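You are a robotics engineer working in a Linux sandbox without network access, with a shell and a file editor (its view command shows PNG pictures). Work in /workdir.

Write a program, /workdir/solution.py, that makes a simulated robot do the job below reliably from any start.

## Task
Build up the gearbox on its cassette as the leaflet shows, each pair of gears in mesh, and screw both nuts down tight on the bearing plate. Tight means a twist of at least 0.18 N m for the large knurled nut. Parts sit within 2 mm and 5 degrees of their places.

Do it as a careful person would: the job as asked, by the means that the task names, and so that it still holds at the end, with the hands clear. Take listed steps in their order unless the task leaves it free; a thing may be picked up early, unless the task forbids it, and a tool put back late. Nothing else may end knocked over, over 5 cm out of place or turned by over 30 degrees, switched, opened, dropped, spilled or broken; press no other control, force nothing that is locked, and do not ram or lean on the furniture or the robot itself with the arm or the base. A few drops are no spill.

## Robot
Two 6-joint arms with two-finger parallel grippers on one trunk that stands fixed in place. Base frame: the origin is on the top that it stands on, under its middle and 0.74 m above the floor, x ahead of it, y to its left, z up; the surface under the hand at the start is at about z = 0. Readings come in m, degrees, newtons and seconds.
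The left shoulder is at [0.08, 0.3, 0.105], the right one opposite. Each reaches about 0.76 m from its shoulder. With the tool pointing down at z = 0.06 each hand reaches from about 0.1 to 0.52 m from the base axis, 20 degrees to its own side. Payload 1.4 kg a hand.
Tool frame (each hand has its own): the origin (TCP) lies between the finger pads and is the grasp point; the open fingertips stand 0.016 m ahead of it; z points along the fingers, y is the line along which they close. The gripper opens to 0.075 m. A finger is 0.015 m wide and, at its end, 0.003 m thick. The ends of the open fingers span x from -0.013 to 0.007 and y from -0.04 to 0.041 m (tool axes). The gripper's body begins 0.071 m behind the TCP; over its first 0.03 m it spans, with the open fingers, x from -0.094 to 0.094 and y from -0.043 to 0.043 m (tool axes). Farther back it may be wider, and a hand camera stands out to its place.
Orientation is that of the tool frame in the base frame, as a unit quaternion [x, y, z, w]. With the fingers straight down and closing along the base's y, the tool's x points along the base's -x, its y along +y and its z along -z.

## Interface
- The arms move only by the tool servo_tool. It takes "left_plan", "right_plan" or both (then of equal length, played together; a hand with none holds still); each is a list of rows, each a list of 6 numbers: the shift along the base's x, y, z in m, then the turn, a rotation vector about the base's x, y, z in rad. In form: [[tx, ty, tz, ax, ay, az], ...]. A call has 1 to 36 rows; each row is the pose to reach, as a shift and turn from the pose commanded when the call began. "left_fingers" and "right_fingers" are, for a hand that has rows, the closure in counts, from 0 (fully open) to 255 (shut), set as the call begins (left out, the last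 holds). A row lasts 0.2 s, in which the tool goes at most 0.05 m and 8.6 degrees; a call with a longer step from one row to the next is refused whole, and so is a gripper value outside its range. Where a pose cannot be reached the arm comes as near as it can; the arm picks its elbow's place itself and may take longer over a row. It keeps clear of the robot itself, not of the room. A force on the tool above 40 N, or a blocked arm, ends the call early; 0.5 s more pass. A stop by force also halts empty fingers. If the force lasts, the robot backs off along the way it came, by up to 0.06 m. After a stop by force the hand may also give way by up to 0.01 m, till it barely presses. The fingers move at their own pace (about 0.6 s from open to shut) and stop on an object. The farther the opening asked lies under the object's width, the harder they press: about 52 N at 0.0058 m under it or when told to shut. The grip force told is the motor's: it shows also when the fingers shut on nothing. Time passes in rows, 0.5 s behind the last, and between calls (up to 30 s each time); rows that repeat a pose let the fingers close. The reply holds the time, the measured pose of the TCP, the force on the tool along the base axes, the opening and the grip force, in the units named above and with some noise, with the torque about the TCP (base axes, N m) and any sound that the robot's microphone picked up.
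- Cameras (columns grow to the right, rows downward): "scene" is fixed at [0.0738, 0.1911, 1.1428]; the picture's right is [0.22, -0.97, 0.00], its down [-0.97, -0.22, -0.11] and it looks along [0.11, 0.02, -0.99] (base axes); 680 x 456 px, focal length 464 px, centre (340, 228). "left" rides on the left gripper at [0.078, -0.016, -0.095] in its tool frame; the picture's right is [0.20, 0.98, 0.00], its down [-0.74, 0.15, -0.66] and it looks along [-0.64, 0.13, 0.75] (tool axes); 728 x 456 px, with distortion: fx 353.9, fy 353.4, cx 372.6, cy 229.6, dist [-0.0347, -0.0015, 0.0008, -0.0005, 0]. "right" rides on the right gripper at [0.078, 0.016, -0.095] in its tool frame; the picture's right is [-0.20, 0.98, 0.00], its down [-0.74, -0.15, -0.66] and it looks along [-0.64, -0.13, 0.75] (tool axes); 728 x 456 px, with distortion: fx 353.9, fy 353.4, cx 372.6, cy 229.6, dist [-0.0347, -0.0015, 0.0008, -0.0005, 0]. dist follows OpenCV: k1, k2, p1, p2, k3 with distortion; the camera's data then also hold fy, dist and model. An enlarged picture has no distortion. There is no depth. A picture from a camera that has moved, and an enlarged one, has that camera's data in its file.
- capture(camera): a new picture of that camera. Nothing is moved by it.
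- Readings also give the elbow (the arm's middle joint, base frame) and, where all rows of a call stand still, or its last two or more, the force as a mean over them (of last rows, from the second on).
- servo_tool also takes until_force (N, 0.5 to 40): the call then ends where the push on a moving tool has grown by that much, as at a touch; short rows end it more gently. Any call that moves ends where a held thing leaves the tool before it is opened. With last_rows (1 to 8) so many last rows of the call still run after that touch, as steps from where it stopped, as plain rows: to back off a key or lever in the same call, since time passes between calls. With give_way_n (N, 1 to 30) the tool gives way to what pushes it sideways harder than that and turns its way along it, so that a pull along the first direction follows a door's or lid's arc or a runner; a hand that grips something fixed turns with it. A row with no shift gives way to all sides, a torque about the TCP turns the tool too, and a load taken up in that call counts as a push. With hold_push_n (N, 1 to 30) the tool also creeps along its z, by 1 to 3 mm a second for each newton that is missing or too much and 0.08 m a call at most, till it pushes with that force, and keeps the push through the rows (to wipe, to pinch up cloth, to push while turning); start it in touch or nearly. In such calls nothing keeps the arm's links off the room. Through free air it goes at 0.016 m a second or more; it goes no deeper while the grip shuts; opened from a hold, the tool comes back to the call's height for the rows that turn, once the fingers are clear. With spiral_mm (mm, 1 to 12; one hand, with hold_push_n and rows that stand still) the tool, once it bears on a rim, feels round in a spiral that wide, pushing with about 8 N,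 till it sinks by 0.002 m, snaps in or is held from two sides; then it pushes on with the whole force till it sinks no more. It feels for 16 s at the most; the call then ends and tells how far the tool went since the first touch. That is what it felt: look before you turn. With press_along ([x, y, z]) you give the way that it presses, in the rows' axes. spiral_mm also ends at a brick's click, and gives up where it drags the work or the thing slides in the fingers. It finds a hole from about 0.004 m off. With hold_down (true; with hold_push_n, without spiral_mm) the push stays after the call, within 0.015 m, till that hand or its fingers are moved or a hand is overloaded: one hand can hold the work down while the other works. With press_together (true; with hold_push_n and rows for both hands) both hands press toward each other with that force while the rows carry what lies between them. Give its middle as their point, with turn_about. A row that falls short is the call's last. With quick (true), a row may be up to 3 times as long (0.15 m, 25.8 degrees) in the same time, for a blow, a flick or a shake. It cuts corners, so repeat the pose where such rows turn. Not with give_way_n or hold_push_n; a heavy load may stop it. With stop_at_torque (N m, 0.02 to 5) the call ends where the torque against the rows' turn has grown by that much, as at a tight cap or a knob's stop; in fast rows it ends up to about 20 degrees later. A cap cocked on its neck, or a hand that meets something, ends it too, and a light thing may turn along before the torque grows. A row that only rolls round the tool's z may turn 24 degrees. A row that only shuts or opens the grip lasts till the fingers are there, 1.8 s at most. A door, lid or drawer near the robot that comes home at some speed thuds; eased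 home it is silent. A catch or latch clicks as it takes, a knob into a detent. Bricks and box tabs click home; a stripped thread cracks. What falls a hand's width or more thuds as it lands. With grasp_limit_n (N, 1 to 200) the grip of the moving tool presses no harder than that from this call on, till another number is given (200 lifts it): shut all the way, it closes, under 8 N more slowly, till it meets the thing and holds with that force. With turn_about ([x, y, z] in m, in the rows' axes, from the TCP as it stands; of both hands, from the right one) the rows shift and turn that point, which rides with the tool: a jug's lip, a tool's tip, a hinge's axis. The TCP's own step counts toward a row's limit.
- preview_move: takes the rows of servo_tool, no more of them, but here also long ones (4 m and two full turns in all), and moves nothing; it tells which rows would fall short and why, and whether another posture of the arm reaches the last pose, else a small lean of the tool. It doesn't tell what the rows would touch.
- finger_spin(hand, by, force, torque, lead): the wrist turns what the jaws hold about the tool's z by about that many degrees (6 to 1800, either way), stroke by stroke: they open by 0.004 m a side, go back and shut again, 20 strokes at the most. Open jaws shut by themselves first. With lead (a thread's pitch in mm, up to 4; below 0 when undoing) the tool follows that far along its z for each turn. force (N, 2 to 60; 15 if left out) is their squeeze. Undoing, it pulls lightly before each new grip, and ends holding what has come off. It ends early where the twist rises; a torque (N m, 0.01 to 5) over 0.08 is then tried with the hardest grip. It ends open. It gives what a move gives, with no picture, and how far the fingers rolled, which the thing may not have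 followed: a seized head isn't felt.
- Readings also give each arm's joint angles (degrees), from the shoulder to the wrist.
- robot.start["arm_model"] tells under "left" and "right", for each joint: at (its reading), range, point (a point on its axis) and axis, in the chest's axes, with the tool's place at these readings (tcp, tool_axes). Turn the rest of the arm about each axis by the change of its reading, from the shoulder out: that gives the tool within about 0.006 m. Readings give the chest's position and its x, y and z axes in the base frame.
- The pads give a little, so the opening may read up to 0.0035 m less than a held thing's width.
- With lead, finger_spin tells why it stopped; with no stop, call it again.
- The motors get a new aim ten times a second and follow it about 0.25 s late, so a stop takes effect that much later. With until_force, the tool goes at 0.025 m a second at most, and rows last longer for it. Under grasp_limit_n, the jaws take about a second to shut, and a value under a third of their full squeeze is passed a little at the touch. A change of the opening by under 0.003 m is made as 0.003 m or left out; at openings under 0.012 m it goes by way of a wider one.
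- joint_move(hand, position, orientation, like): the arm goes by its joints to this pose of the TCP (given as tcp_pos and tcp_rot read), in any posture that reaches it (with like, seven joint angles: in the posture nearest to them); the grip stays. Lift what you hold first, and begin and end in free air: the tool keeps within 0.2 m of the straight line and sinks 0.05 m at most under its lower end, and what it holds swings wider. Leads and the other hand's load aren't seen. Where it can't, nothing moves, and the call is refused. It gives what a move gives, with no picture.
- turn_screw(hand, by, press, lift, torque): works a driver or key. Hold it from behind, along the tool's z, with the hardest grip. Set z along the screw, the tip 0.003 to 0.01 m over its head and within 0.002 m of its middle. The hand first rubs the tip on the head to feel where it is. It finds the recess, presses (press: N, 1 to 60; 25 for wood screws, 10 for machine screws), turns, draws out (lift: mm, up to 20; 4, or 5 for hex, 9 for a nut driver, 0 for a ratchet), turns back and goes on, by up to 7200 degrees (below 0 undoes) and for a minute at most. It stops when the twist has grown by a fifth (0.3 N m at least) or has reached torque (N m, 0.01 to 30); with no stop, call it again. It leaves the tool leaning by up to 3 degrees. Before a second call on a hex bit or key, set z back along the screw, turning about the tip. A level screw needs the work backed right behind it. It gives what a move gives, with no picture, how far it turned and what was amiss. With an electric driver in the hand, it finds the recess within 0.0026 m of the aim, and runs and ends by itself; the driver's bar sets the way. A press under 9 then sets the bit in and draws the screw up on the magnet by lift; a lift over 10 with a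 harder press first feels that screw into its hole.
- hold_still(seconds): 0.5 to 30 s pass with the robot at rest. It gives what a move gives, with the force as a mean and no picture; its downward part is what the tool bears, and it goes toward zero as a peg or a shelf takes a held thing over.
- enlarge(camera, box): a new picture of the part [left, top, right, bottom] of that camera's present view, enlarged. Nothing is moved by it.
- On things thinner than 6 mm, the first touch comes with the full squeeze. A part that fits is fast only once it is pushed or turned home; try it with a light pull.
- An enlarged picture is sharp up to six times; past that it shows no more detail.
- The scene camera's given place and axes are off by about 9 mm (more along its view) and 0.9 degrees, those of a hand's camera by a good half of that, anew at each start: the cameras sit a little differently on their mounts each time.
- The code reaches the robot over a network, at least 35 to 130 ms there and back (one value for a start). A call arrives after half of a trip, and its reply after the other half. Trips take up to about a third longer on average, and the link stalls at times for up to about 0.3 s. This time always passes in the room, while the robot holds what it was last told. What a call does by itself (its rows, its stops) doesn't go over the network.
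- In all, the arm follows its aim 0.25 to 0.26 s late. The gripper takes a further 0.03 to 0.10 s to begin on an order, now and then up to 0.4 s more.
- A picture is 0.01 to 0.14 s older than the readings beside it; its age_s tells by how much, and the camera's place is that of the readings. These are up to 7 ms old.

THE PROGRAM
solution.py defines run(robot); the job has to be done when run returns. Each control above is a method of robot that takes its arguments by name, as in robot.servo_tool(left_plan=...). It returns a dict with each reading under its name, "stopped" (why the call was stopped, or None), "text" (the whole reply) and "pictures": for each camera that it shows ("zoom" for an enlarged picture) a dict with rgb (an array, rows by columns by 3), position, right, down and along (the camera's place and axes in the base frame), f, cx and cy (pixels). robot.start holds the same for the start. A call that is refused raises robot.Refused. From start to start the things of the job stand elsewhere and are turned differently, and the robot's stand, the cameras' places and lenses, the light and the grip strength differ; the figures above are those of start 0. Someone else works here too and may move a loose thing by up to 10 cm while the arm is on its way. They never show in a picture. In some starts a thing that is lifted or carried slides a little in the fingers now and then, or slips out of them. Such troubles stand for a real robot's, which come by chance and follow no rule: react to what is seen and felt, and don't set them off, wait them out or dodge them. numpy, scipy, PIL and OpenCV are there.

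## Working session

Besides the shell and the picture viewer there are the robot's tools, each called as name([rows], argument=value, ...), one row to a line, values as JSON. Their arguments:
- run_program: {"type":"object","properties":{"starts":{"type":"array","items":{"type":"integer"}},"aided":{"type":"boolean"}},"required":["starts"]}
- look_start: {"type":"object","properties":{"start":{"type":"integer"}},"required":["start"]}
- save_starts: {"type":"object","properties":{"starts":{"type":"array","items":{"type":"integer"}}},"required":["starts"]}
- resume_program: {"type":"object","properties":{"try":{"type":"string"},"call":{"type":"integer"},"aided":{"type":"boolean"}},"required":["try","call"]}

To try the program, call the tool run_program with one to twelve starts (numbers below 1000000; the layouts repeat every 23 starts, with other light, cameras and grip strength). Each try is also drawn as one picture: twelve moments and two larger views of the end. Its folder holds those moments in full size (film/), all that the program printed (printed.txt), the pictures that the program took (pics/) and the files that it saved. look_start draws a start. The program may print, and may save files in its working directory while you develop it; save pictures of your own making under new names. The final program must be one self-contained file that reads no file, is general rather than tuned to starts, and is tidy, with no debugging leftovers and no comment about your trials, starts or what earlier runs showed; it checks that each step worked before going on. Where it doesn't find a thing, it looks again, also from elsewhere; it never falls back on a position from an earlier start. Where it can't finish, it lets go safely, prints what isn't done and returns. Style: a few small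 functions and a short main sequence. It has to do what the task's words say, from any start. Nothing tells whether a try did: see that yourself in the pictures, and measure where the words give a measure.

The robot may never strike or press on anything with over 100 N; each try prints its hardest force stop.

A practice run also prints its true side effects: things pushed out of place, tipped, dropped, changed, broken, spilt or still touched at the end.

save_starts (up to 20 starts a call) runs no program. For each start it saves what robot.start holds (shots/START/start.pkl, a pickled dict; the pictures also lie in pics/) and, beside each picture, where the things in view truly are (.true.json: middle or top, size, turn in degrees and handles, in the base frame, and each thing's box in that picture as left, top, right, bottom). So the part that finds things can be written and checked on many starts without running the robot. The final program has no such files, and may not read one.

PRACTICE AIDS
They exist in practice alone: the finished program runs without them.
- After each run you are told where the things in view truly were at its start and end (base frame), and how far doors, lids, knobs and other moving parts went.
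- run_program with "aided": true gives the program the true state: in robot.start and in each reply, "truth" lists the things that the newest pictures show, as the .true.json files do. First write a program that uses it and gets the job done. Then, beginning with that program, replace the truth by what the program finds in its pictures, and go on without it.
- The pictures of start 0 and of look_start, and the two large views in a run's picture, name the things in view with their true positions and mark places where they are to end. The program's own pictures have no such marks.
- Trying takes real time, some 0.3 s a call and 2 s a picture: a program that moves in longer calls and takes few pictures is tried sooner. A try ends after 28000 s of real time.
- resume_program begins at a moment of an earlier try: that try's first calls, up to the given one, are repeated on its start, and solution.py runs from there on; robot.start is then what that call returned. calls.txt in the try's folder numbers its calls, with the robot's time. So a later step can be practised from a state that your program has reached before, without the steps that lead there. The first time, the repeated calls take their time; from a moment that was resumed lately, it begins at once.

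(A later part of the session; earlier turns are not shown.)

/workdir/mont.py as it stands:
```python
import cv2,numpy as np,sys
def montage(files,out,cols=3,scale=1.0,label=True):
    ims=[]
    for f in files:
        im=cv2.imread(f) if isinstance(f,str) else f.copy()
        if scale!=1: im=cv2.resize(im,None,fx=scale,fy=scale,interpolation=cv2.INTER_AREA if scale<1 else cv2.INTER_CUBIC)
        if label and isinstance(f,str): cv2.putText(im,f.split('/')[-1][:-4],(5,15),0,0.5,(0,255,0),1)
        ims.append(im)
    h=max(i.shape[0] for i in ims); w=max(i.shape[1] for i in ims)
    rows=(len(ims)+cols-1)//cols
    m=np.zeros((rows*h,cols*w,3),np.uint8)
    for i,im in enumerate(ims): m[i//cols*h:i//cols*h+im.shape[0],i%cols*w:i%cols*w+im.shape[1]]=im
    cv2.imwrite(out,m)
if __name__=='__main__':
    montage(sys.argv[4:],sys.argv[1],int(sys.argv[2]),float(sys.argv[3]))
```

```bash
cd /workdir && cat src/g_find.py
```

```text
from f_bench import *


# ---------------------------------------------------------------- finding the parts

def find_leaflet(bench, pictures):
    guesses = [bench.cassette @ flat(0, .22, 0, yaw * DEG) @ LEANING for yaw in range(-6, 7, 2)]
    W = slide(pictures, LEAFLET, guesses, lattice((.04, .14, 0), .004), .004)
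    W, _, score = fit(pictures, LEAFLET, W, [.01, .01, .001, .003, .01, .03], (5, 3.5, 2.5, 2))
    log('leaflet', score, W[:3, 3])  # DEV
    bench.furniture.append((LEAFLET, W) if score > .5 else (BACKDROP, guesses[3] @ flat(1.2, 0)))


def blobs(bench, picture):
    """What stands out from the table and is not known yet, as rectangles on it: (pose, length and breadth)."""
    for shape, W in bench.solids() + [(STAND, np.eye(4))]:
        for piece in shape.pieces():
            picture.blank(apply(W, piece), 11)
    strong = (norm(np.dstack(picture.slopes(1)), axis=2) > .2) & (picture.free > 0)
    strong = cv2.morphologyEx(strong.astype(np.uint8), cv2.MORPH_CLOSE, np.ones((3, 3)))
    for patch in cv2.findContours(strong, cv2.RETR_EXTERNAL, cv2.CHAIN_APPROX_NONE)[0]:
        (x, y), sides, angle = cv2.minAreaRect(picture.on_plane(patch[:, 0], .01)[:, :2].astype(np.float32))
        if min(sides) > .015 and max(sides) < .3 and -.05 < x < .65 and abs(y - bench.cassette[1, 3]) < .55:
            yield flat(x, y, 0, (angle + 90 * (sides[1] > sides[0])) * DEG), np.sort(sides)[::-1]


def coloured(picture, shape, W):
    """Whether the shape's marks have their colours in the picture."""
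    pixels = picture.rgb[picture.free > 0][::20] + 1.
    wood = pixels[(pixels[:, 0] > pixels[:, 1]) & (pixels[:, 1] > 1.1 * pixels[:, 2])]
    for P, colour in shape.marks:
        P = apply(W, P[~shape.hides(P, (inv(W) @ picture.pose)[:3, 3])])
        if not len(P):
            continue
        if not len(wood) or not picture.sees(P).any():
            return False
        seen = sample(picture.rgb, picture.pixels(P[picture.sees(P)])[None])[0] + 1.
        r, g, b = np.log(np.median(seen, 0) / np.median(wood, 0))
        if (abs(np.subtract([r - g, b - g, g], COLOUR[colour])) > [.42, .65, .75]).any():
            return False
    return True


def facing(picture, shape, W):
    """Whether a part shows enough of its face; seen edge on, a disc looks like any two lines."""
    ray = picture.pose[:3, 3] - W[:3, 3]
    return shape.slender or abs(W[:3, 2] @ ray) > (.12 if shape is NUT else .4) * norm(ray)


def plausible(bench, picture, shape, W):
    """Whether a find is well in view, has the right colours, and does not lie tumbled among other people's things."""
    in_view = len(picture.edges(shape, W)[0]) > .6 * len(picture.edges(shape, W, all_over=True)[0])
    foreign = bench.surveyed and not upright(W) and W[1, 3] > max(bench.span) + .04
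    return in_view and not foreign and facing(picture, shape, W) and coloured(picture, shape, W)


def locate(picture, shape, guesses, moves, step):
    """The likeliest pose of a loose thing among the shifted guesses, and a score from 0 to 1 for it."""
    W = slide([picture], shape, guesses, moves, step)
    turns = [0] if len(free_yaws(shape, W)) > 2 else np.arange(-6, 7, 2) * DEG
    if len(turns) > 1:
        W = slide([picture], shape, [nudge(W, [0, 0, 0, 0, 0, turn]) for turn in turns], lattice((.007, .007, 0), .001))
    doubt = .0001 if W[2, 2] < -.99 else .003  # a bare underside tells little about its height
    W, _, score = fit([picture], shape, W, [.005, .005, doubt, .005, .005, max(turns) + 1e-5], BLURS[2:])
    return W, score


def identify(bench, picture, kinds, rectangle, sides):
    """The things that a picture shows in a rectangle on the table; kinds gives the shapes with their rests."""
    options, found = [], []
    for shape, rests in kinds.items():
        for rest in rests:
            size = np.sort(np.ptp(apply(rest, shape.hull()), axis=0)[:2])[::-1]
            if (sides > .6 * size).all():
                turns, step = ([0], .0015) if len(free_yaws(shape, rest)) > 2 else (np.arange(0, 360, 10) * DEG, .003)
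                moves = lattice((*(sides - size).clip(0) / 2 + .009, 0), max(step, sides.prod() ** .5 / 100))
                guesses = [spun(rectangle, turn) @ rest for turn in turns]
                options.append((shape, *locate(picture, shape, guesses, moves @ rectangle[:3, :3].T, step)))
    log('  options', [(NAMES(s), round(tilt_of(W) / DEG), round(float(c), 2)) for s, W, c in sorted(options, key=lambda o: -o[2])[:4]], picture.n)  # DEV
    for shape, W, score in sorted(options, key=lambda option: -option[2]):
        if score > .55 and plausible(bench, picture, shape, W) and not any(clash((shape, W), thing) for thing in found):
            found.append((shape, W))
            log('  identified', NAMES(shape), round(score, 2), W[:3, 3] * 1e3, round(W[2, 2], 2))  # DEV
    return found


def notice(bench, arm, thorough=False):
    """Take a closer look at all unknown things in the hand's view; if thorough, also at what parts may stand on."""
    view, kinds = arm.look(), {shape: shape.rests[:1] for shape in [part.shape for part in bench.loose] + [BLOCK]}
    kinds.update({part.shape: part.shape.rests for part in bench.loose
                  if part.pose is None and (bench.surveyed or 'shaft' in part.name)})
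    holders = [(CASSETTE, bench.cassette)] + [thing for thing in bench.furniture if thing[0] is BLOCK]
    holders = [(W, shape.size()[:2] + .02) for shape, W in holders if thorough and view.sees(W[None, :3, 3])[0]]
    for rectangle, sides in [*blobs(bench, view), *holders]:
        picture = arm.look(rectangle[:3, 3] + [0, 0, .02], sides[0] + .04, [(bench.assembly, bench.cassette)])
        for shape, W in identify(bench, picture, kinds, rectangle, sides):
            if not clash((shape, W), (bench.assembly, bench.cassette)):
                bench.record(shape, W)


def look_at(arm, shape, W, screens=(), margin=.03):
    return arm.look(apply(W, shape.middle()), shape.size().max() + margin, screens)


def sight_assembly(bench, arm):
    """Where the assembly is as this hand sees it from here."""
    picture = arm.look(screens=[(arm.load[0].shape, arm.tool() @ arm.load[1])] if arm.load else [])
    W, _, score = fit([picture], bench.assembly, bench.cassette, [.003] * 3 + [.005] * 3, BLURS[1:])
    log('assembly', round(score, 2), mmdeg(delta(W, bench.cassette))); show('assembly', picture, (bench.assembly, W))  # DEV
    return W if score > .35 else bench.cassette


def check_seat(bench, arm, part):
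    """Look whether a part is on the assembly; gives how far above its place it is, or None."""
    cassette = sight_assembly(bench, arm)
    goal = cassette @ part.place
    picture = look_at(arm, part.shape, goal, [(bench.assembly, cassette)])
    W = slide([picture], part.shape, [goal], lattice((0, 0, .006), .0005) + [0, 0, .005], .0005)
    W, _, score = fit([picture], part.shape, W, [.0005, .0005, .003, .015, .015, .005])
    log('seat', part.name, round(score, 2), mmdeg(delta(W, goal))); show('seat', picture, (part.shape, W))  # DEV
    if score > .4:
        part.pose = bench.cassette @ inv(cassette) @ W
        return delta(W, goal)[2]


def tumbles(picture, shape, point):
    """All the ways in which a part with its middle at this point can show its face."""
    step, middle = (6 if shape.size().max() > .1 else 30) * DEG, shape.middle()
    turns = [rot([0, 0, yaw]) @ rot([0, tilt, 0]) for tilt in np.arange(0, tilt_of(shape.rests[-1]) + .4, np.pi / 8)
             for yaw in np.arange(0, 2 * np.pi if np.sin(tilt) > .1 or len(shape.boxes) else step, step)]
    return [W for W in (pose(R, point - R @ middle) for R in turns) if facing(picture, shape, W)]


def locate_aslant(picture, shape, point):
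    """The likeliest pose of a part near this point, however it is tilted, and a score from 0 to 1 for it."""
    poses, moves = tumbles(picture, shape, point), lattice((.012, .012, 0), .0015)
    scores = line_up([picture], shape, poses, moves, .0015)
    guesses = [flat(*moves[scores[i].argmax()]) @ poses[i] for i in np.argsort(-scores.max(1))[:8]]
    fits = [fit([picture], shape, W, [.015] * 3 + [.2] * 3, BLURS[1:]) for W in guesses]
    W, _, score = max(fits, key=lambda found: found[2])
    return W, score


def supported(bench, shape, W):
    """Whether a part at W would rest on something, without being sunk in it or in the place of another part."""
    hull = apply(W, shape.hull())
    free = gaps(np.c_[hull, np.zeros(len(hull))], bench.solids() + [(TABLE, np.eye(4))])
    taken = any(clash((shape, W), (part.shape, part.pose)) for part in bench.parts if part.pose is not None)
    return hull[:, 2].min() > -.006 and free.min() < .007 and np.mean((free == 0) & (hull[:, 2] > 0)) < .4 and not taken


def rummage(bench, arm, part, centre):
    """Look round a point for a lost part that lies on something or leans against it."""
    shape, picture, moves = part.shape, arm.look(centre, .26), lattice((.11, .13, 0), .003)
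    for u in np.vstack([picture.edges(*thing)[1] for thing in bench.solids()]).astype(int):
        cv2.circle(picture.free, u.tolist(), 5, 0, -1)
    heights = [.015] + [part.place[2, 3] + .01] * int(part.place[2, 3] > .04)
    poses = [W for z in heights for W in tumbles(picture, shape, np.r_[centre[:2], z])]
    scores = line_up([picture], shape, poses, moves, .003)
    for _ in range(6 if poses else 0):
        i, j = divmod(scores.argmax(), len(moves))
        point = apply(poses[i], shape.middle()) + moves[j]
        scores[:, norm(moves - moves[j], axis=1) < .012] = -1
        picture = arm.look(point, shape.size().max() + .04)
        W, score = locate_aslant(picture, shape, point)
        log('  rummage %.2f tilt %d' % (score, tilt_of(W) / DEG), apply(W, shape.middle()) * 1e3, supported(bench, shape, W), picture.n); score > .5 and show('rummage', picture, (shape, W))  # DEV
        if score > .6 and supported(bench, shape, W) and plausible(bench, picture, shape, W):
            part.pose = W
            return


def look_about(bench, arm, part, near):
    """Look for a lost part in its place, then round the point where it was lost and round the cassette."""
    view, middle = arm.look(), bench.cassette[:3, 3]
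    if view.sees(middle[None])[0]:
        check_seat(bench, arm, part)
    for centre in [near, middle] if norm(near - middle) > .06 else [middle]:
        if part.pose is None and view.sees(centre[None])[0]:
            rummage(bench, arm, part, centre)


def search(bench, wanted, near=None):
    """Look over the table, first near a given point, till the wanted parts are found."""
    y = bench.cassette[1, 3]
    cells = table_cells(0, .56, y - .48, y + .48)
    interest = np.ones(len(cells)) if near is None else 1 / (1 + (norm((cells - near)[:, :2], axis=1) / .08) ** 3)
    for count, arm in enumerate([bench.arms[0]] * 12 + [bench.arms[1]] * 4 + [bench.arms[0]] * 6):
        if all(part.pose is not None for part in wanted):
            return
        calibrate(bench, arm)
        postures, views = outlooks(arm, cells, DICE.choice(cells, 500, p=interest / interest.sum()))
        interest *= 1 - .85 * views[visit(bench, arm, postures, views @ interest)]
        log('view', count, arm.q / DEG)  # DEV
        notice(bench, arm, thorough=count > 3)
        if near is not None and wanted[0].pose is None and count < 12:
            look_about(bench, arm, wanted[0], near * [1, 1, 0])
```

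```bash
cd /workdir && cat runs/053_start303/calls.txt | head -40; ls -la runs/053_start303/ runs/053_start303/film; ls runs/053_start303/pics | tail -12; ls runs/053_start303/pics | wc -l; cat src/b_vision.py
```

```text
1 0.1 s enlarge
2 5.4 s servo_tool
3 5.5 s enlarge
4 10.9 s servo_tool
5 18.3 s servo_tool
6 19.7 s servo_tool
7 19.8 s enlarge
8 29.5 s servo_tool
9 35.3 s servo_tool
10 35.4 s enlarge
11 43.0 s servo_tool
12 48.8 s servo_tool
13 49.0 s enlarge
14 49.2 s enlarge
15 55.3 s servo_tool
16 55.3 s enlarge
17 55.6 s enlarge
18 62.2 s servo_tool
19 65.5 s servo_tool
20 65.6 s enlarge
21 65.9 s enlarge
22 69.8 s servo_tool
23 69.8 s enlarge
24 70.1 s enlarge
25 75.7 s servo_tool
26 75.8 s enlarge
27 76.0 s enlarge
28 82.7 s servo_tool
29 83.9 s servo_tool
30 84.0 s enlarge
31 84.2 s enlarge
32 90.9 s servo_tool
33 93.3 s servo_tool
34 93.4 s enlarge
35 93.6 s enlarge
36 96.6 s servo_tool
37 96.7 s enlarge
38 96.9 s enlarge
39 101.8 s servo_tool
40 101.9 s enlarge
runs/053_start303/:
total 1652
drwxr-xr-x   4 agent agent    4096 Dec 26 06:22 .
drwxr-xr-x 207 agent agent   12288 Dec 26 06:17 ..
-rw-r--r--   1 agent agent    1067 Jan  1  1970 calls.txt
drwxr-xr-x   2 agent agent    4096 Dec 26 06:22 film
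-rw-r--r--   1 agent agent 1583394 Jan  1  1970 film.png
drwxr-xr-x   2 agent agent    4096 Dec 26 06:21 pics
-rw-r--r--   1 agent agent       0 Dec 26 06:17 printed.txt
-rw-r--r--   1 agent agent   74690 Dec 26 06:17 solution.py

runs/053_start303/film:
total 3320
drwxr-xr-x 2 agent agent   4096 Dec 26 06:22 .
drwxr-xr-x 4 agent agent   4096 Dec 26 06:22 ..
-rw-r--r-- 1 agent agent 315864 Jan  1  1970 00_0s.png
-rw-r--r-- 1 agent agent 278079 Jan  1  1970 01_11s.png
-rw-r--r-- 1 agent agent 273597 Jan  1  1970 02_18s.png
-rw-r--r-- 1 agent agent 274017 Jan  1  1970 03_35s.png
-rw-r--r-- 1 agent agent 273046 Jan  1  1970 04_49s.png
-rw-r--r-- 1 agent agent 274883 Jan  1  1970 05_62s.png
-rw-r--r-- 1 agent agent 273871 Jan  1  1970 06_70s.png
-rw-r--r-- 1 agent agent 274353 Jan  1  1970 07_83s.png
-rw-r--r-- 1 agent agent 271223 Jan  1  1970 08_97s.png
-rw-r--r-- 1 agent agent 273787 Jan  1  1970 09_114s.png
-rw-r--r-- 1 agent agent 280414 Jan  1  1970 10_127s.png
-rw-r--r-- 1 agent agent 310410 Jan  1  1970 11_134s.png
064_zoom.json
064_zoom.png
068_zoom.json
068_zoom.png
069_zoom.json
069_zoom.png
070_zoom.json
070_zoom.png
071_zoom.json
071_zoom.png
073_zoom.json
073_zoom.png
68
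from a_geom import *


# ---------------------------------------------------------------- shapes

def outline(x0, x1, y0, y1, z):
    return [(x0, y0, z), (x1, y0, z), (x1, y1, z), (x0, y1, z), (x0, y0, z)]


def circle(x, y, r, z, count):
    a = np.arange(count) * 2 * np.pi / count
    return np.c_[x + r * np.cos(a), y + r * np.sin(a), z + 0 * a]


class Shape:
    """A thing's solid, its visible edges and its colours, given in mm.

    rods: upright cylinders (x, y, r, z0, z1); cores: the same, without a sharp outline;
    boxes: (x0, x1, y0, y1, z0, z1); rings: level circles (x, y, r, z); paths: polylines;
    marks: circles, each with its colour; tilts: the angles at which it can lie when it has tumbled;
    slender: from the side it is known by its outline more than by its rings.
    """

    def __init__(self, rods=(), cores=(), boxes=(), rings=(), paths=(), step=1.2, marks=(), tilts=(), slender=False):
        self.slender = slender
        self.rods = np.reshape(rods, (-1, 5)) * MM
        self.round = np.reshape([*rods, *cores], (-1, 5)) * MM
        self.boxes = np.reshape(boxes, (-1, 6)) * MM
        self.marks = [(circle(*ring, 16) * MM, colour) for ring, colour in marks]
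        self.rests = [np.eye(4)] + [self.lying(tilt * DEG) for tilt in tilts]
        points, tangents = [np.zeros((0, 3))], [np.zeros((0, 3))]
        for ring in rings:
            points.append(circle(*ring, int(2 * np.pi * ring[2] / step) + 8))
            tangents.append(np.cross([0, 0, 1], circle(0, 0, 1, 0, len(points[-1]))))
        for path in paths:
            for p, d in zip(path, np.diff(path, axis=0)):
                t = np.linspace(.04, .96, int(norm(d) / step / 1.5) + 2)[:, None]
                points.append(p + t * d)
                tangents.append(0 * t + d / norm(d))
        self.points, self.tangents = np.vstack(points) * MM, np.vstack(tangents)

    def joined(self, other, shift):
        """This shape together with another one that is shifted."""
        both, (x, y, z) = Shape(), shift
        moves = dict(rods=[x, y, 0, z, z], round=[x, y, 0, z, z], boxes=[x, x, y, y, z, z], points=shift, tangents=0)
        for name, move in moves.items():
            setattr(both, name, np.vstack([getattr(self, name), getattr(other, name) + move]))
        return both

    def edges(self, eye):
        """Edge points and their directions, with the rods' outlines as seen from eye."""
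        side_on = self.slender and abs(eye[2] - .05) < .45 * norm(eye[:2])
        points, tangents = ([entries[::8 if side_on else 1]] for entries in (self.points, self.tangents))
        for x, y, r, z0, z1 in self.round if side_on else self.rods:
            toward = np.arctan2(eye[1] - y, eye[0] - x)
            spread = np.arccos(min(1, r / np.hypot(eye[0] - x, eye[1] - y)))
            z = np.arange(z0 + MM, z1 - MM / 2, 2 * MM)
            for a in (toward - spread, toward + spread):
                points.append(np.c_[x + r * np.cos(a) + 0 * z, y + r * np.sin(a) + 0 * z, z])
                tangents.append(np.tile([0, 0, 1.], (len(z), 1)))
        return np.vstack(points), np.vstack(tangents)

    def hides(self, P, eye, grow=-.3 * MM):
        """Which of the points P the solid hides from eye."""
        d, hidden = eye - P + 1e-9, np.zeros(len(P), bool)
        for x, y, r, z0, z1 in self.round:
            o = P[:, :2] - [x, y]
            a, b = (d[:, :2] ** 2).sum(1), (o * d[:, :2]).sum(1)
            root = np.sqrt(np.maximum(b * b - a * ((o * o).sum(1) - (r + grow) ** 2), 0))
            t = np.sort([(z0 - grow - P[:, 2]) / d[:, 2], (z1 + grow - P[:, 2]) / d[:, 2]], 0)
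            hidden |= np.maximum((-b - root) / a, t[0]).clip(0) < np.minimum((root - b) / a, t[1]).clip(None, 1)
        for box in self.boxes:
            t = np.sort([(box[::2] - grow - P) / d, (box[1::2] + grow - P) / d], 0)
            hidden |= t[0].max(1).clip(0) < t[1].min(1).clip(None, 1)
        return hidden

    def distance(self, P):
        """Distance of each point from the solid, zero inside."""
        near = np.full(len(P), np.inf)
        for x, y, r, z0, z1 in self.round:
            side = np.hypot(P[:, 0] - x, P[:, 1] - y) - r
            near = np.minimum(near, np.hypot(side.clip(0), np.maximum(z0 - P[:, 2], P[:, 2] - z1).clip(0)))
        for box in self.boxes:
            near = np.minimum(near, norm(np.maximum(box[::2] - P, P - box[1::2]).clip(0), axis=1))
        return near

    def pieces(self):
        """Points spread over the surface of each cylinder and box."""
        for x, y, r, z0, z1 in self.round:
            yield np.vstack([circle(x, y, r, z, 12) for z in np.linspace(z0, z1, int((z1 - z0) / .02) + 2)])
        for box in self.boxes:
            axes = [np.linspace(lo, hi, int((hi - lo) / .015) + 2) for lo, hi in box.reshape(3, 2)]
            yield np.stack(np.meshgrid(*axes), -1).reshape(-1, 3)

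    def hull(self):
        return np.vstack(list(self.pieces()))

    def middle(self):
        return (self.hull().min(0) + self.hull().max(0)) / 2

    def size(self):
        return np.ptp(self.hull(), axis=0)

    def lying(self, tilt):
        """Its pose when it touches the table at the origin, tilted toward x."""
        R = rot([0, tilt, 0])
        return pose(R, [-R[0] @ self.middle(), 0, -(self.hull() @ R[2]).min()])


FINGER = np.array([(-18, 0, 0), (-6, 0, 16), (5, 0, 16), (5, 2.9, 16), (5.3, 7.6, -11.2), (5.2, 15.6, -30)])
FINGER_BACK = np.array([(-80, 0, -60), (5, 0, -60), (5, 28, -60), (-80, 10, -60)])
PALM = np.array([(x, y, z) for x in (-94, 6) for y in (-48, 48) for z in (-53, -90)])


def both_fingers(points, width):
    return [(points + [0, width / MM / 2, 0]) * [1, side, 1] for side in (1, -1)]


# ---------------------------------------------------------------- pictures

class Picture:
    """An undistorted picture, the camera's pose, and the things that stand in the view."""

    def __init__(self, data):
        self.rgb, self.f, self.centre = data['rgb'], data['f'], np.array([data['cx'], data['cy']])
        self.pose = pose(np.c_[data['right'], data['down'], data['along']], data['position'])
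        self.soft = cv2.GaussianBlur(np.sqrt(self.rgb.astype(np.float32) + 10), (0, 0), 1)
        self.free = np.pad(np.ones(np.subtract(self.rgb.shape[:2], 8), np.uint8), 4)
        self.screens, self.known_slopes = [], {}

    def pixels(self, P):
        X = apply(inv(self.pose), P)
        return self.f * X[..., :2] / X[..., 2:].clip(.005) + self.centre

    def on_plane(self, u, z):
        """The points at height z that the pixels u show."""
        rays = np.c_[(u - self.centre) / self.f, np.ones(len(u))] @ self.pose[:3, :3].T
        return self.pose[:3, 3] + rays * (z - self.pose[2, 3]) / rays[:, 2:].clip(None, -.01)

    def slopes(self, blur):
        if blur not in self.known_slopes:
            soft = cv2.GaussianBlur(self.soft, (0, 0), blur)
            self.known_slopes[blur] = [cv2.Sobel(soft, -1, *axis) / 8 for axis in ((1, 0), (0, 1))]
        return self.known_slopes[blur]

    def blank(self, P, rim=7):
        """Leave out the part of the picture that the convex hull of P covers."""
        P = P[apply(inv(self.pose), P)[:, 2] > .01]
        if len(P):
            hull = cv2.convexHull(self.pixels(P).astype(np.int32))
            cv2.fillConvexPoly(self.free, hull, 0)
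            cv2.polylines(self.free, [hull], True, 0, rim)

    def sees(self, P):
        seen = sample(self.free, self.pixels(P)[None])[0] > 0
        for shape, W in self.screens:
            seen &= ~shape.hides(apply(inv(W), P), (inv(W) @ self.pose)[:3, 3], .5 * MM)
        return seen

    def edges(self, shape, W, all_over=False):
        """A shape's visible edge points at pose W, their pixels and their normals there."""
        eye = (inv(W) @ self.pose)[:3, 3]
        P, D = shape.edges(eye)
        keep = ~shape.hides(P, eye) & (all_over or self.sees(apply(W, P)))
        P, D = apply(W, P[keep]), D[keep] @ W[:3, :3].T
        u = self.pixels(P)
        t = self.pixels(P + 1e-4 * D) - u
        return P, u, t[:, ::-1] * [-1, 1] / (norm(t, axis=1)[:, None] + 1e-12)

    def match(self, u, normal, blur):
        """For each pixel, the way along its normal to the likeliest edge, and how likely that is."""
        reach = int(2.5 * blur) + 3
        k = np.arange(-reach, reach + 1)
        U, along = u[:, None] + k[:, None] * normal[:, None], 1.5 * normal[:, None, ::-1] * [1, -1]
        colour = sum(sample(self.soft, U + i * along) for i in (-1, 0, 1)) / 3
        g = norm(colour[:, 2:] - colour[:, :-2], axis=2)
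        a, b, c = g[:, :-2], g[:, 1:-1], g[:, 2:]
        way = k[2:-2] + ((a - c) / (2 * (a - 2 * b + c) - 1e-9)).clip(-.5, .5)
        weight = ((b >= a) & (b > c)) * b * b / (b * b + .25) * np.exp(-way ** 2 / (2 * blur ** 2))
        best = np.arange(len(u)), weight.argmax(1)
        return way[best], weight[best]


def sample(image, u):
    if not u.size:
        return np.zeros(u.shape[:2] + image.shape[2:])
    u = u.astype(np.float32)
    return cv2.remap(image, u[..., 0], u[..., 1], cv2.INTER_LINEAR)


BLURS = (14, 10, 7, 5, 3.5, 2.5, 1.7, 1.2, 1.2)  # pixels, from a rough fit to a fine one


def fit(pictures, shape, guess, spread, blurs=BLURS[3:]):
    """Move a shape till its edges lie on those in the pictures.

    spread tells how far off guess may be (6 figures, or a covariance). Gives the pose,
    the information that the pictures hold on it, and the share of edges that were found.
    """
    prior = inv(spread if np.ndim(spread) == 2 else np.diag(np.square(spread)))
    W = guess
    for blur in np.repeat(blurs, 2):
        info, pull, weights = np.zeros((6, 6)), np.zeros(6), []
        for picture in pictures:
            P, u, normal = picture.edges(shape, W)
            if len(P) < 10:
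                continue
            way, weight = picture.match(u, normal, blur)
            X = apply(inv(picture.pose), P)
            G = np.c_[normal, -(normal * X[:, :2]).sum(1) / X[:, 2]] * picture.f / X[:, 2:] @ picture.pose[:3, :3].T
            J = np.c_[G, np.cross(P - W[:3, 3], G)]
            info += J.T * weight @ J / (10 * blur ** 2)
            pull += J.T * weight @ way / (10 * blur ** 2)
            weights += list(weight)
        W = nudge(W, np.linalg.solve(info + prior, pull - prior @ delta(W, guess)))
    return W, info, sum(weights) / (len(weights) + 10)


def line_up(pictures, shape, poses, moves, step):
    """How well the shape lines up with the pictures' edges at each of the poses, shifted by each of the moves."""
    scores = np.zeros((len(poses), len(moves)))
    for picture in pictures:
        for W, score in zip(poses, scores):
            P, _, normal = picture.edges(shape, W, all_over=True)
            if len(P) < 10:
                continue
            P, normal = P[::len(P) // 120 + 1], normal[::len(P) // 120 + 1]
            blur = max(1, .7 * step * picture.f / norm(W[:3, 3] - picture.pose[:3, 3]))
            U = picture.pixels(P + moves[:, None])
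            gx, gy = (sample(image, U) for image in picture.slopes(round(blur)))
            across = norm(gx * normal[:, :1] + gy * normal[:, 1:], axis=2)
            along = norm(gx * normal[:, 1:] - gy * normal[:, :1], axis=2)
            score += (sample(picture.free, U) * (across - along) / (across + along + .4 / blur)).mean(1)
    return scores


def slide(pictures, shape, poses, moves, step=.001):
    """The pose that lines up best, among the poses shifted by each of the moves."""
    best_pose, best_move = divmod(line_up(pictures, shape, poses, moves, step).argmax(), len(moves))
    return flat(*moves[best_move]) @ poses[best_pose]


def lattice(reach, step):
    """Shifts on a grid; reach gives its half size along x, y and z."""
    axes = [np.arange(-r, r + step / 2, step) for r in reach]
    return np.stack(np.meshgrid(*axes), -1).reshape(-1, 3)
```

View /workdir/runs/053_start303/film.png

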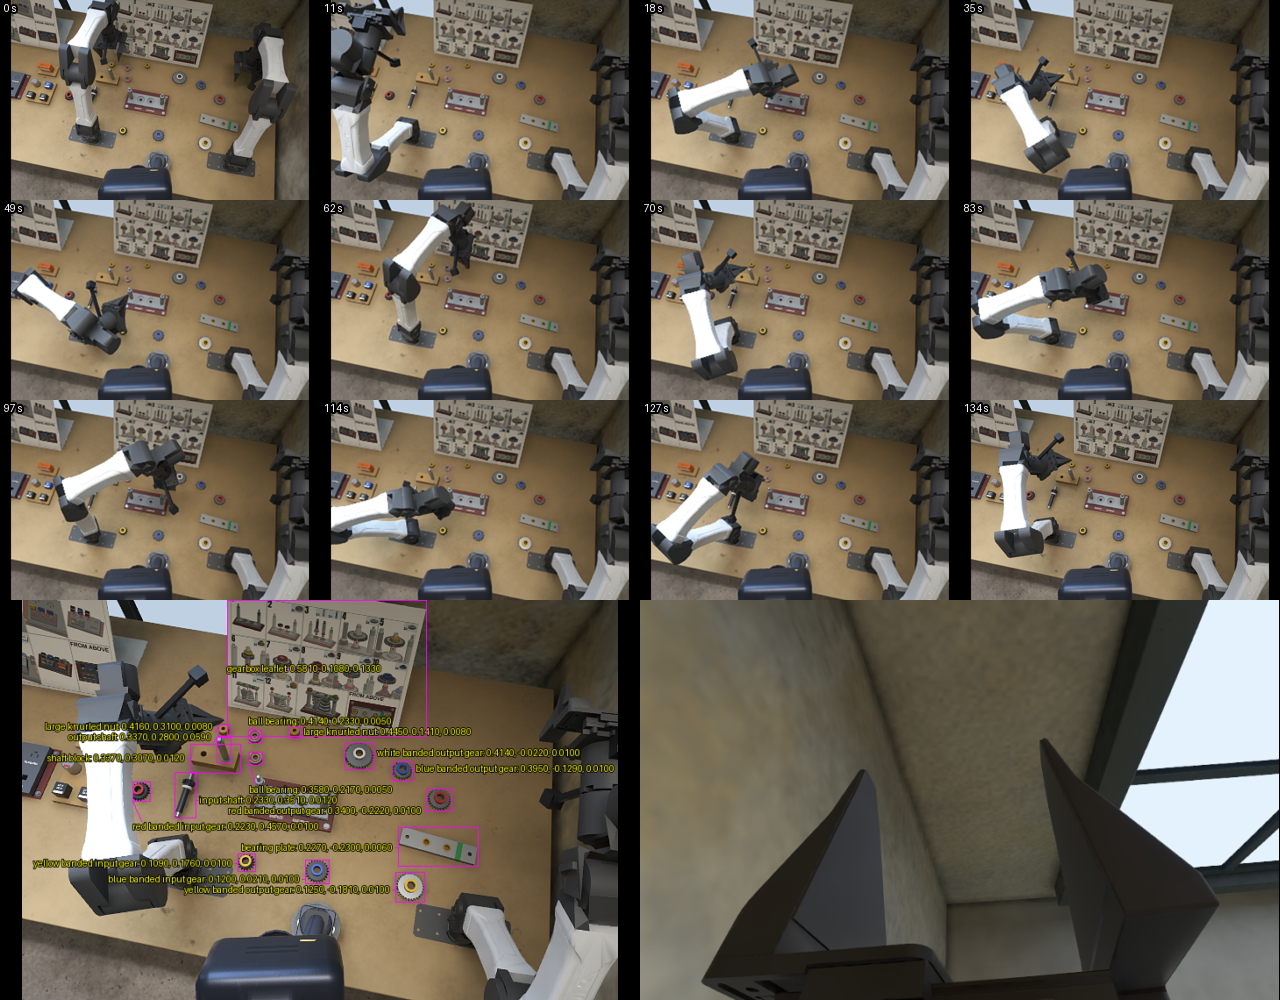

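```bash
cd /workdir && ls -la --time-style=full-iso runs/053_start303/pics | tail -14; ls -la --time-style=full-iso runs/053_start302/ runs/053_start306 runs/053_start300 | head -40; python3 mont.py /tmp/m303.png 3 0.6 runs/053_start303/pics/068_zoom.png runs/053_start303/pics/069_zoom.png runs/053_start303/pics/070_zoom.png runs/053_start303/pics/071_zoom.png runs/053_start303/pics/073_zoom.png; cat runs/053_start303/pics/073_zoom.json; cat src/f_bench.py; free -g; nproc
```

```text
-rw-r--r-- 1 agent agent    201 1970-01-01 00:00:00.000000000 +0000 063_zoom.json
-rw-r--r-- 1 agent agent 451340 1970-01-01 00:00:00.000000000 +0000 063_zoom.png
-rw-r--r-- 1 agent agent    199 1970-01-01 00:00:00.000000000 +0000 064_zoom.json
-rw-r--r-- 1 agent agent 442228 1970-01-01 00:00:00.000000000 +0000 064_zoom.png
-rw-r--r-- 1 agent agent    202 1970-01-01 00:00:00.000000000 +0000 068_zoom.json
-rw-r--r-- 1 agent agent 485900 1970-01-01 00:00:00.000000000 +0000 068_zoom.png
-rw-r--r-- 1 agent agent    205 1970-01-01 00:00:00.000000000 +0000 069_zoom.json
-rw-r--r-- 1 agent agent 407795 1970-01-01 00:00:00.000000000 +0000 069_zoom.png
-rw-r--r-- 1 agent agent    204 1970-01-01 00:00:00.000000000 +0000 070_zoom.json
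-rw-r--r-- 1 agent agent 383485 1970-01-01 00:00:00.000000000 +0000 070_zoom.png
-rw-r--r-- 1 agent agent    202 1970-01-01 00:00:00.000000000 +0000 071_zoom.json
-rw-r--r-- 1 agent agent 402339 1970-01-01 00:00:00.000000000 +0000 071_zoom.png
-rw-r--r-- 1 agent agent    201 1970-01-01 00:00:00.000000000 +0000 073_zoom.json
-rw-r--r-- 1 agent agent 429166 1970-01-01 00:00:00.000000000 +0000 073_zoom.png
runs/053_start300:
total 1524
drwxr-xr-x   4 agent agent    4096 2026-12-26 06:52:24.535062705 +0000 .
drwxr-xr-x 207 agent agent   12288 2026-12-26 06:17:09.146973481 +0000 ..
-rw-r--r--   1 agent agent   18078 1970-01-01 00:00:00.000000000 +0000 calls.txt
drwxr-xr-x   2 agent agent    4096 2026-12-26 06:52:24.387062698 +0000 film
-rw-r--r--   1 agent agent 1419631 1970-01-01 00:00:00.000000000 +0000 film.png
drwxr-xr-x   2 agent agent   16384 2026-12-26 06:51:40.603060852 +0000 pics
-rw-r--r--   1 agent agent     138 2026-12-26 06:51:40.679060855 +0000 printed.txt
-rw-r--r--   1 agent agent   74690 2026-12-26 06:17:09.153405427 +0000 solution.py

runs/053_start302/:
total 1664
drwxr-xr-x   4 agent agent    4096 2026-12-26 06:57:53.195076567 +0000 .
drwxr-xr-x 207 agent agent   12288 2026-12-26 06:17:09.146973481 +0000 ..
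-rw-r--r--   1 agent agent   29544 1970-01-01 00:00:00.000000000 +0000 calls.txt
drwxr-xr-x   2 agent agent    4096 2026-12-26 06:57:53.075076562 +0000 film
-rw-r--r--   1 agent agent 1543177 1970-01-01 00:00:00.000000000 +0000 film.png
drwxr-xr-x   2 agent agent   20480 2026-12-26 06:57:14.539074936 +0000 pics
-rw-r--r--   1 agent agent     474 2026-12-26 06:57:14.603074939 +0000 printed.txt
-rw-r--r--   1 agent agent   74690 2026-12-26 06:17:03.952903307 +0000 solution.py

runs/053_start306:
total 1636
drwxr-xr-x   4 agent agent    4096 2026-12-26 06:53:21.143065092 +0000 .
drwxr-xr-x 207 agent agent   12288 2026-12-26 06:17:09.146973481 +0000 ..
-rw-r--r--   1 agent agent   23910 1970-01-01 00:00:00.000000000 +0000 calls.txt
drwxr-xr-x   2 agent agent    4096 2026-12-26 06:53:20.983065085 +0000 film
-rw-r--r--   1 agent agent 1520449 1970-01-01 00:00:00.000000000 +0000 film.png
drwxr-xr-x   2 agent agent   20480 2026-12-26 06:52:30.835062970 +0000 pics
-rw-r--r--   1 agent agent     421 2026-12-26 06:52:30.935062975 +0000 printed.txt
-rw-r--r--   1 agent agent   74690 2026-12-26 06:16:36.653371611 +0000 solution.py
{"position": [0.3038, 0.2468, 0.3801], "right": [-0.7215, -0.6923, -0.0034], "down": [-0.6923, 0.7215, 0.0102], "along": [-0.0046, 0.0097, -0.9999], "f": 588.6, "cx": 663.0, "cy": 52.1, "age_s": 0.083}from e_plan import *


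# ---------------------------------------------------------------- the bench

SIGHTINGS = 11
PARKED_ARM = Shape(boxes=[(-150, 100, -60, 60, 100, 620), (0, 320, -60, 60, 400, 660)])
CLUTTER = Shape(boxes=[(-100, 900, -1200, 1200, 0, 130)])  # whatever may stand where no one has looked yet
BACKDROP = Shape(boxes=[(-2400, 0, 0, 300, 0, 330)])  # where leaflets may stand


def clash(a, b):
    """Whether the middle of one of two things lies in the other one."""
    return any(shape.distance(apply(inv(W) @ V, other.middle()[None]))[0] < .002
               for (shape, W), (other, V) in ((a, b), (b, a)))


class Bench:
    """The two arms, and what they have seen."""

    def __init__(self, robot):
        self.arms, self.busy = [Arm(robot, 'left'), Arm(robot, 'right')], None
        self.parts = parts_in_order()
        self.loose, self.assembly, self.cassette = list(self.parts), CASSETTE, None
        self.furniture, self.span, self.surveyed = [], [], False

    def solids(self, without=None):
        """The shapes and poses of all that has been found."""
        found = [(part.shape, part.pose) for part in self.loose if part is not without]
        return [(shape, W) for shape, W in found + [(self.assembly, self.cassette)] + self.furniture if W is not None]

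    def obstacles(self, arm, without=None, unseen=False):
        """All that an arm has to keep clear of; beyond the job's own things that may be anything."""
        unseen = unseen or not self.surveyed
        span = (self.span or [0]) + [part.pose[1, 3] for part in self.loose if part.pose is not None]
        wall, beyond = min(-.38, min(span) - .13, span[0] - .45 if unseen else 0), max(span) + .045
        limits = Shape(boxes=[(-900, 900, -2000, wall / MM, 0, 2000), (150, 900, beyond / MM, 2000, 0, 50)])
        things = [(shape, np.eye(4)) for shape in [TABLE, STAND, limits] + [CLUTTER] * unseen]
        things += [(PARKED_ARM, flat(0, -.3 * arm.side)),
                   (BACKDROP, flat(.44, -1.2 if unseen else beyond + .03, 0, -np.pi / 2) @ LEANING)]
        return things + self.solids(arm.load[0] if arm.load else without)

    def record(self, shape, W):
        """Note where a thing of this shape has been seen."""
        twins = [part for part in self.loose if part.shape is shape]
        self.furniture = [thing for thing in self.furniture if thing[0] is not BLOCK or not clash(thing, (shape, W))]
        if twins:
            min(twins, key=lambda part: .02 if part.pose is None else norm(delta(part.pose, W)[:2])).pose = W
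            self.span += [] if self.surveyed else [W[1, 3]]
        elif not any(clash(thing, (shape, W)) for thing in self.solids()):
            self.furniture.append((shape, W))

    def add(self, part):
        """From now on the part belongs to the assembly."""
        self.loose.remove(part)
        self.assembly = self.assembly.joined(part.shape, part.place[:3, 3])

    def travel(self, arm, goal, opening=None):
        """Bring an arm to a posture, with the other one parked."""
        if self.busy not in (arm, None):
            self.park()
        self.busy, arm.trim = arm, np.zeros(6)
        way = route(arm, goal, arm.width if opening is None else opening, self.obstacles(arm))
        stopped = arm.play(way + [goal] * 2, opening)
        if stopped:
            raise Setback('the %s arm was stopped on its way (%s)' % (arm.name, stopped))

    def park(self):
        if self.busy:
            self.travel(self.busy, PARK)
        self.busy = None


def wake(arm):
    """Measure the camera's mount, then lift the hand out of its first pose and park the arm."""
    arm.find_mount()
    T, axis = arm.tool(), rot([0, 0, arm.q[0]]) @ [0, -1, 0]
    low, high = nudge(T, np.r_[0, 0, .025, .1 * axis]), nudge(T, np.r_[0, 0, .09, .35 * axis])
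    way = [arm.joints(X) for X in line(T, low, .01) + line(low, high)]
    back = np.r_[way[-1][0], PARK[1:]]
    arm.play(way + (joint_line(arm.side, way[-1], back) + joint_line(arm.side, back, PARK))[::2] + [PARK])


def outlooks(arm, points, targets):
    """Random postures that face one of the targets, and how well each shows each of the points (0 to 1)."""
    postures, base = [], [.06, .3 * arm.side, 0]
    samples = DICE.uniform([0, -50, 45, 55, -55, -112], [0, 30, 140, 84, 55, 112], (5000, 6)) * DEG
    for q, target in zip(samples, DICE.choice(targets, len(samples)) - base):
        camera = arm.tool(q) @ arm.mount
        ray = camera[:3, :3] @ [DICE.uniform(-.6, .6), -.3, 1]
        spot = camera[:3, 3] - ray * camera[2, 3] / ray[2] - base
        q[0] = np.arctan2(target[1], target[0]) - np.arctan2(spot[1], spot[0])
        if ray[2] < -.75 and abs(norm(spot) - norm(target)) < .12 and slack(q) > 4 * DEG and not folded(arm, q):
            postures.append(q)
    cameras = np.reshape([arm.tool(q) @ arm.mount for q in postures], (-1, 4, 4))
    rays = points - cameras[:, None, :3, 3]
    x, y, z = np.einsum('cji,cpj->icp', cameras[:, :3, :3], rays)
    far = norm(rays, axis=2)
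    inside = (abs(x) < .9 * z) & (y > -.57 * z) & (y < np.minimum(.6 * abs(x) - .15 * z, .25 * z))
    steep, near = 3 * (-rays[..., 2] / far - .5), (.85 - far) / .4
    return np.reshape(postures, (-1, 6)), inside * steep.clip(0, 1) * near.clip(0, 1)


def visit(bench, arm, postures, merits):
    """Go to the best of the postures that is clear of everything; gives its index."""
    things = bench.obstacles(arm, unseen=True)
    for i in np.argsort(-merits)[:(merits > 0).sum()]:
        if gaps(arm.balls(postures[i], 0), things).min() > .035:
            bench.travel(arm, postures[i], 0)
            return i
    raise Setback('no place to look from')


def table_cells(x0, x1, y0, y1):
    return lattice(((x1 - x0) / 2, (y1 - y0) / 2, 0), .03) + [(x0 + x1) / 2, (y0 + y1) / 2, 0]


# ---------------------------------------------------------------- the cassette and the calibration

def match_cassette(picture, shape, guesses, reach):
    W = slide([picture], shape, guesses, lattice((reach, reach, 0), .004), .004)
    return fit([picture], shape, W, [.02] * 3 + [.06] * 3, BLURS)


def greenness(picture, P):
    r, g, _ = sample(picture.rgb, picture.pixels(P)[None])[0].astype(float).T
    return ((g - r) / (g + r + 1)).max()


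def spot_cassette(picture):
    """The cassette's pose, if the picture shows its dark red base, its edges and its green band; else None."""
    r, g, b = cv2.GaussianBlur(picture.rgb, (0, 0), 1).astype(float).transpose(2, 0, 1)
    red = picture.on_plane(np.argwhere((r > 1.35 * g) & (b > .75 * g) & (picture.free > 0))[::20, ::-1], 0)
    band = np.c_[np.full(12, POSTS[1]), np.zeros(12), np.linspace(70, 103, 12)] * MM
    for _ in range(3):
        if len(red) < 20:
            break
        near = norm(red[:, None] - red[::5], axis=2) < .1
        patch = near[:, near.sum(0).argmax()]
        middle, red = red[patch].mean(0), red[~patch]
        W, _, _ = match_cassette(picture, CASSETTE, [flat(*middle, yaw) for yaw in np.arange(0, 360, 10) * DEG], .05)
        for guess in (W, W @ flat(.008, 0, 0, np.pi)):
            W, _, score = match_cassette(picture, CASSETTE, [guess], 0)
            log('spot', round(score, 2), round(greenness(picture, apply(W, band)), 2), W[:3, 3], yaw_of(W) / DEG)  # DEV
            if score > .68 and greenness(picture, apply(W, band)) > .12:
                return W


def find_cassette(bench):
    """Look over the table, with each hand in turn, till one sees the cassette; the nearer arm comes first."""
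    for arm in bench.arms * 3:
        cells = table_cells(.15, .45, *sorted([-.06 * arm.side, .48 * arm.side]))
        unseen = np.ones(len(cells))
        for _ in range(3):
            postures, views = outlooks(arm, cells, cells)
            unseen *= 1 - .8 * views[visit(bench, arm, postures, views @ unseen)]
            W = spot_cassette(arm.look())
            if W is not None:
                bench.cassette, bench.span = flat(W[0, 3], W[1, 3], 0, yaw_of(W)), [W[1, 3]]
                bench.arms.sort(key=lambda arm: -arm.side * W[1, 3])
                return
    raise Setback('the cassette was not found')


def calibrate(bench, arm):
    """Look at the cassette from many postures, and fit the arm's errors to what is seen."""
    tried, pictures = [PARK], []
    while len(arm.sightings) < SIGHTINGS:
        if len(tried) > 25:
            raise Setback('the %s arm could not be calibrated' % arm.name)
        postures, views = outlooks(arm, apply(bench.cassette, CASSETTE.hull()[::9]), [bench.cassette[:3, 3]])
        novelty = norm((postures[:, None] - tried) * [1.5, 2, 1.5, 1, 1.2, .5], axis=2).min(1)
        tried.append(postures[visit(bench, arm, postures, ((views > 0).mean(1) > .7) * views.mean(1) * novelty)])
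        pictures.append((arm.q, arm.look()))
        W, _, _ = match_cassette(pictures[-1][1], bench.assembly, [bench.cassette], .05 if len(arm.sightings) < 4 else .016)
        picture = arm.look(apply(W, CASSETTE.middle()), .22)
        W, info, score = fit([picture], bench.assembly, W, [.02] * 3 + [.06] * 3)
        log('sighting', round(score, 2), arm.q / DEG, mmdeg(delta(W, bench.cassette))); score < .6 and show('cal', picture, (bench.assembly, W))  # DEV
        if score > .55:
            doubt = inv(info + np.eye(6)) + np.diag([.0005] * 3 + [.003] * 3) ** 2
            arm.sightings.append((arm.q, inv(picture.pose) @ W, np.linalg.cholesky(inv(doubt)).T))
            solve_errors(bench, arm, move_cassette=arm is bench.arms[0])
    for q, picture in pictures:
        picture.pose = arm.tool(q) @ arm.mount
    return [picture for _, picture in pictures]


def solve_errors(bench, arm, move_cassette):
    """Least squares for the arm's errors; the first arm also tells where the cassette is."""
    def cassette(x):
        return bench.cassette @ flat(*x[24:26] * .01, 0, x[26] * .01) if move_cassette else bench.cassette

    def misfits(x):
        seen = [root @ delta(arm.tool(q, x[:24] * arm.SPREAD) @ arm.mount @ W, cassette(x)) for q, W, root in arm.sightings]
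        return np.concatenate([x[:24], x[24:] / 20, *seen])

    x = least_squares(misfits, np.r_[arm.errors / arm.SPREAD, 0, 0, 0], loss='soft_l1', f_scale=2, ftol=1e-3).x
    log('  solved', np.sqrt((misfits(x)[27:] ** 2).mean()).round(2), x[:24].round(1))  # DEV
    arm.errors, bench.cassette = x[:24] * arm.SPREAD, cassette(x)
               total        used        free      shared  buff/cache   available
Mem:               3           0           3           0           0           3
Swap:              0           0           0
2
```

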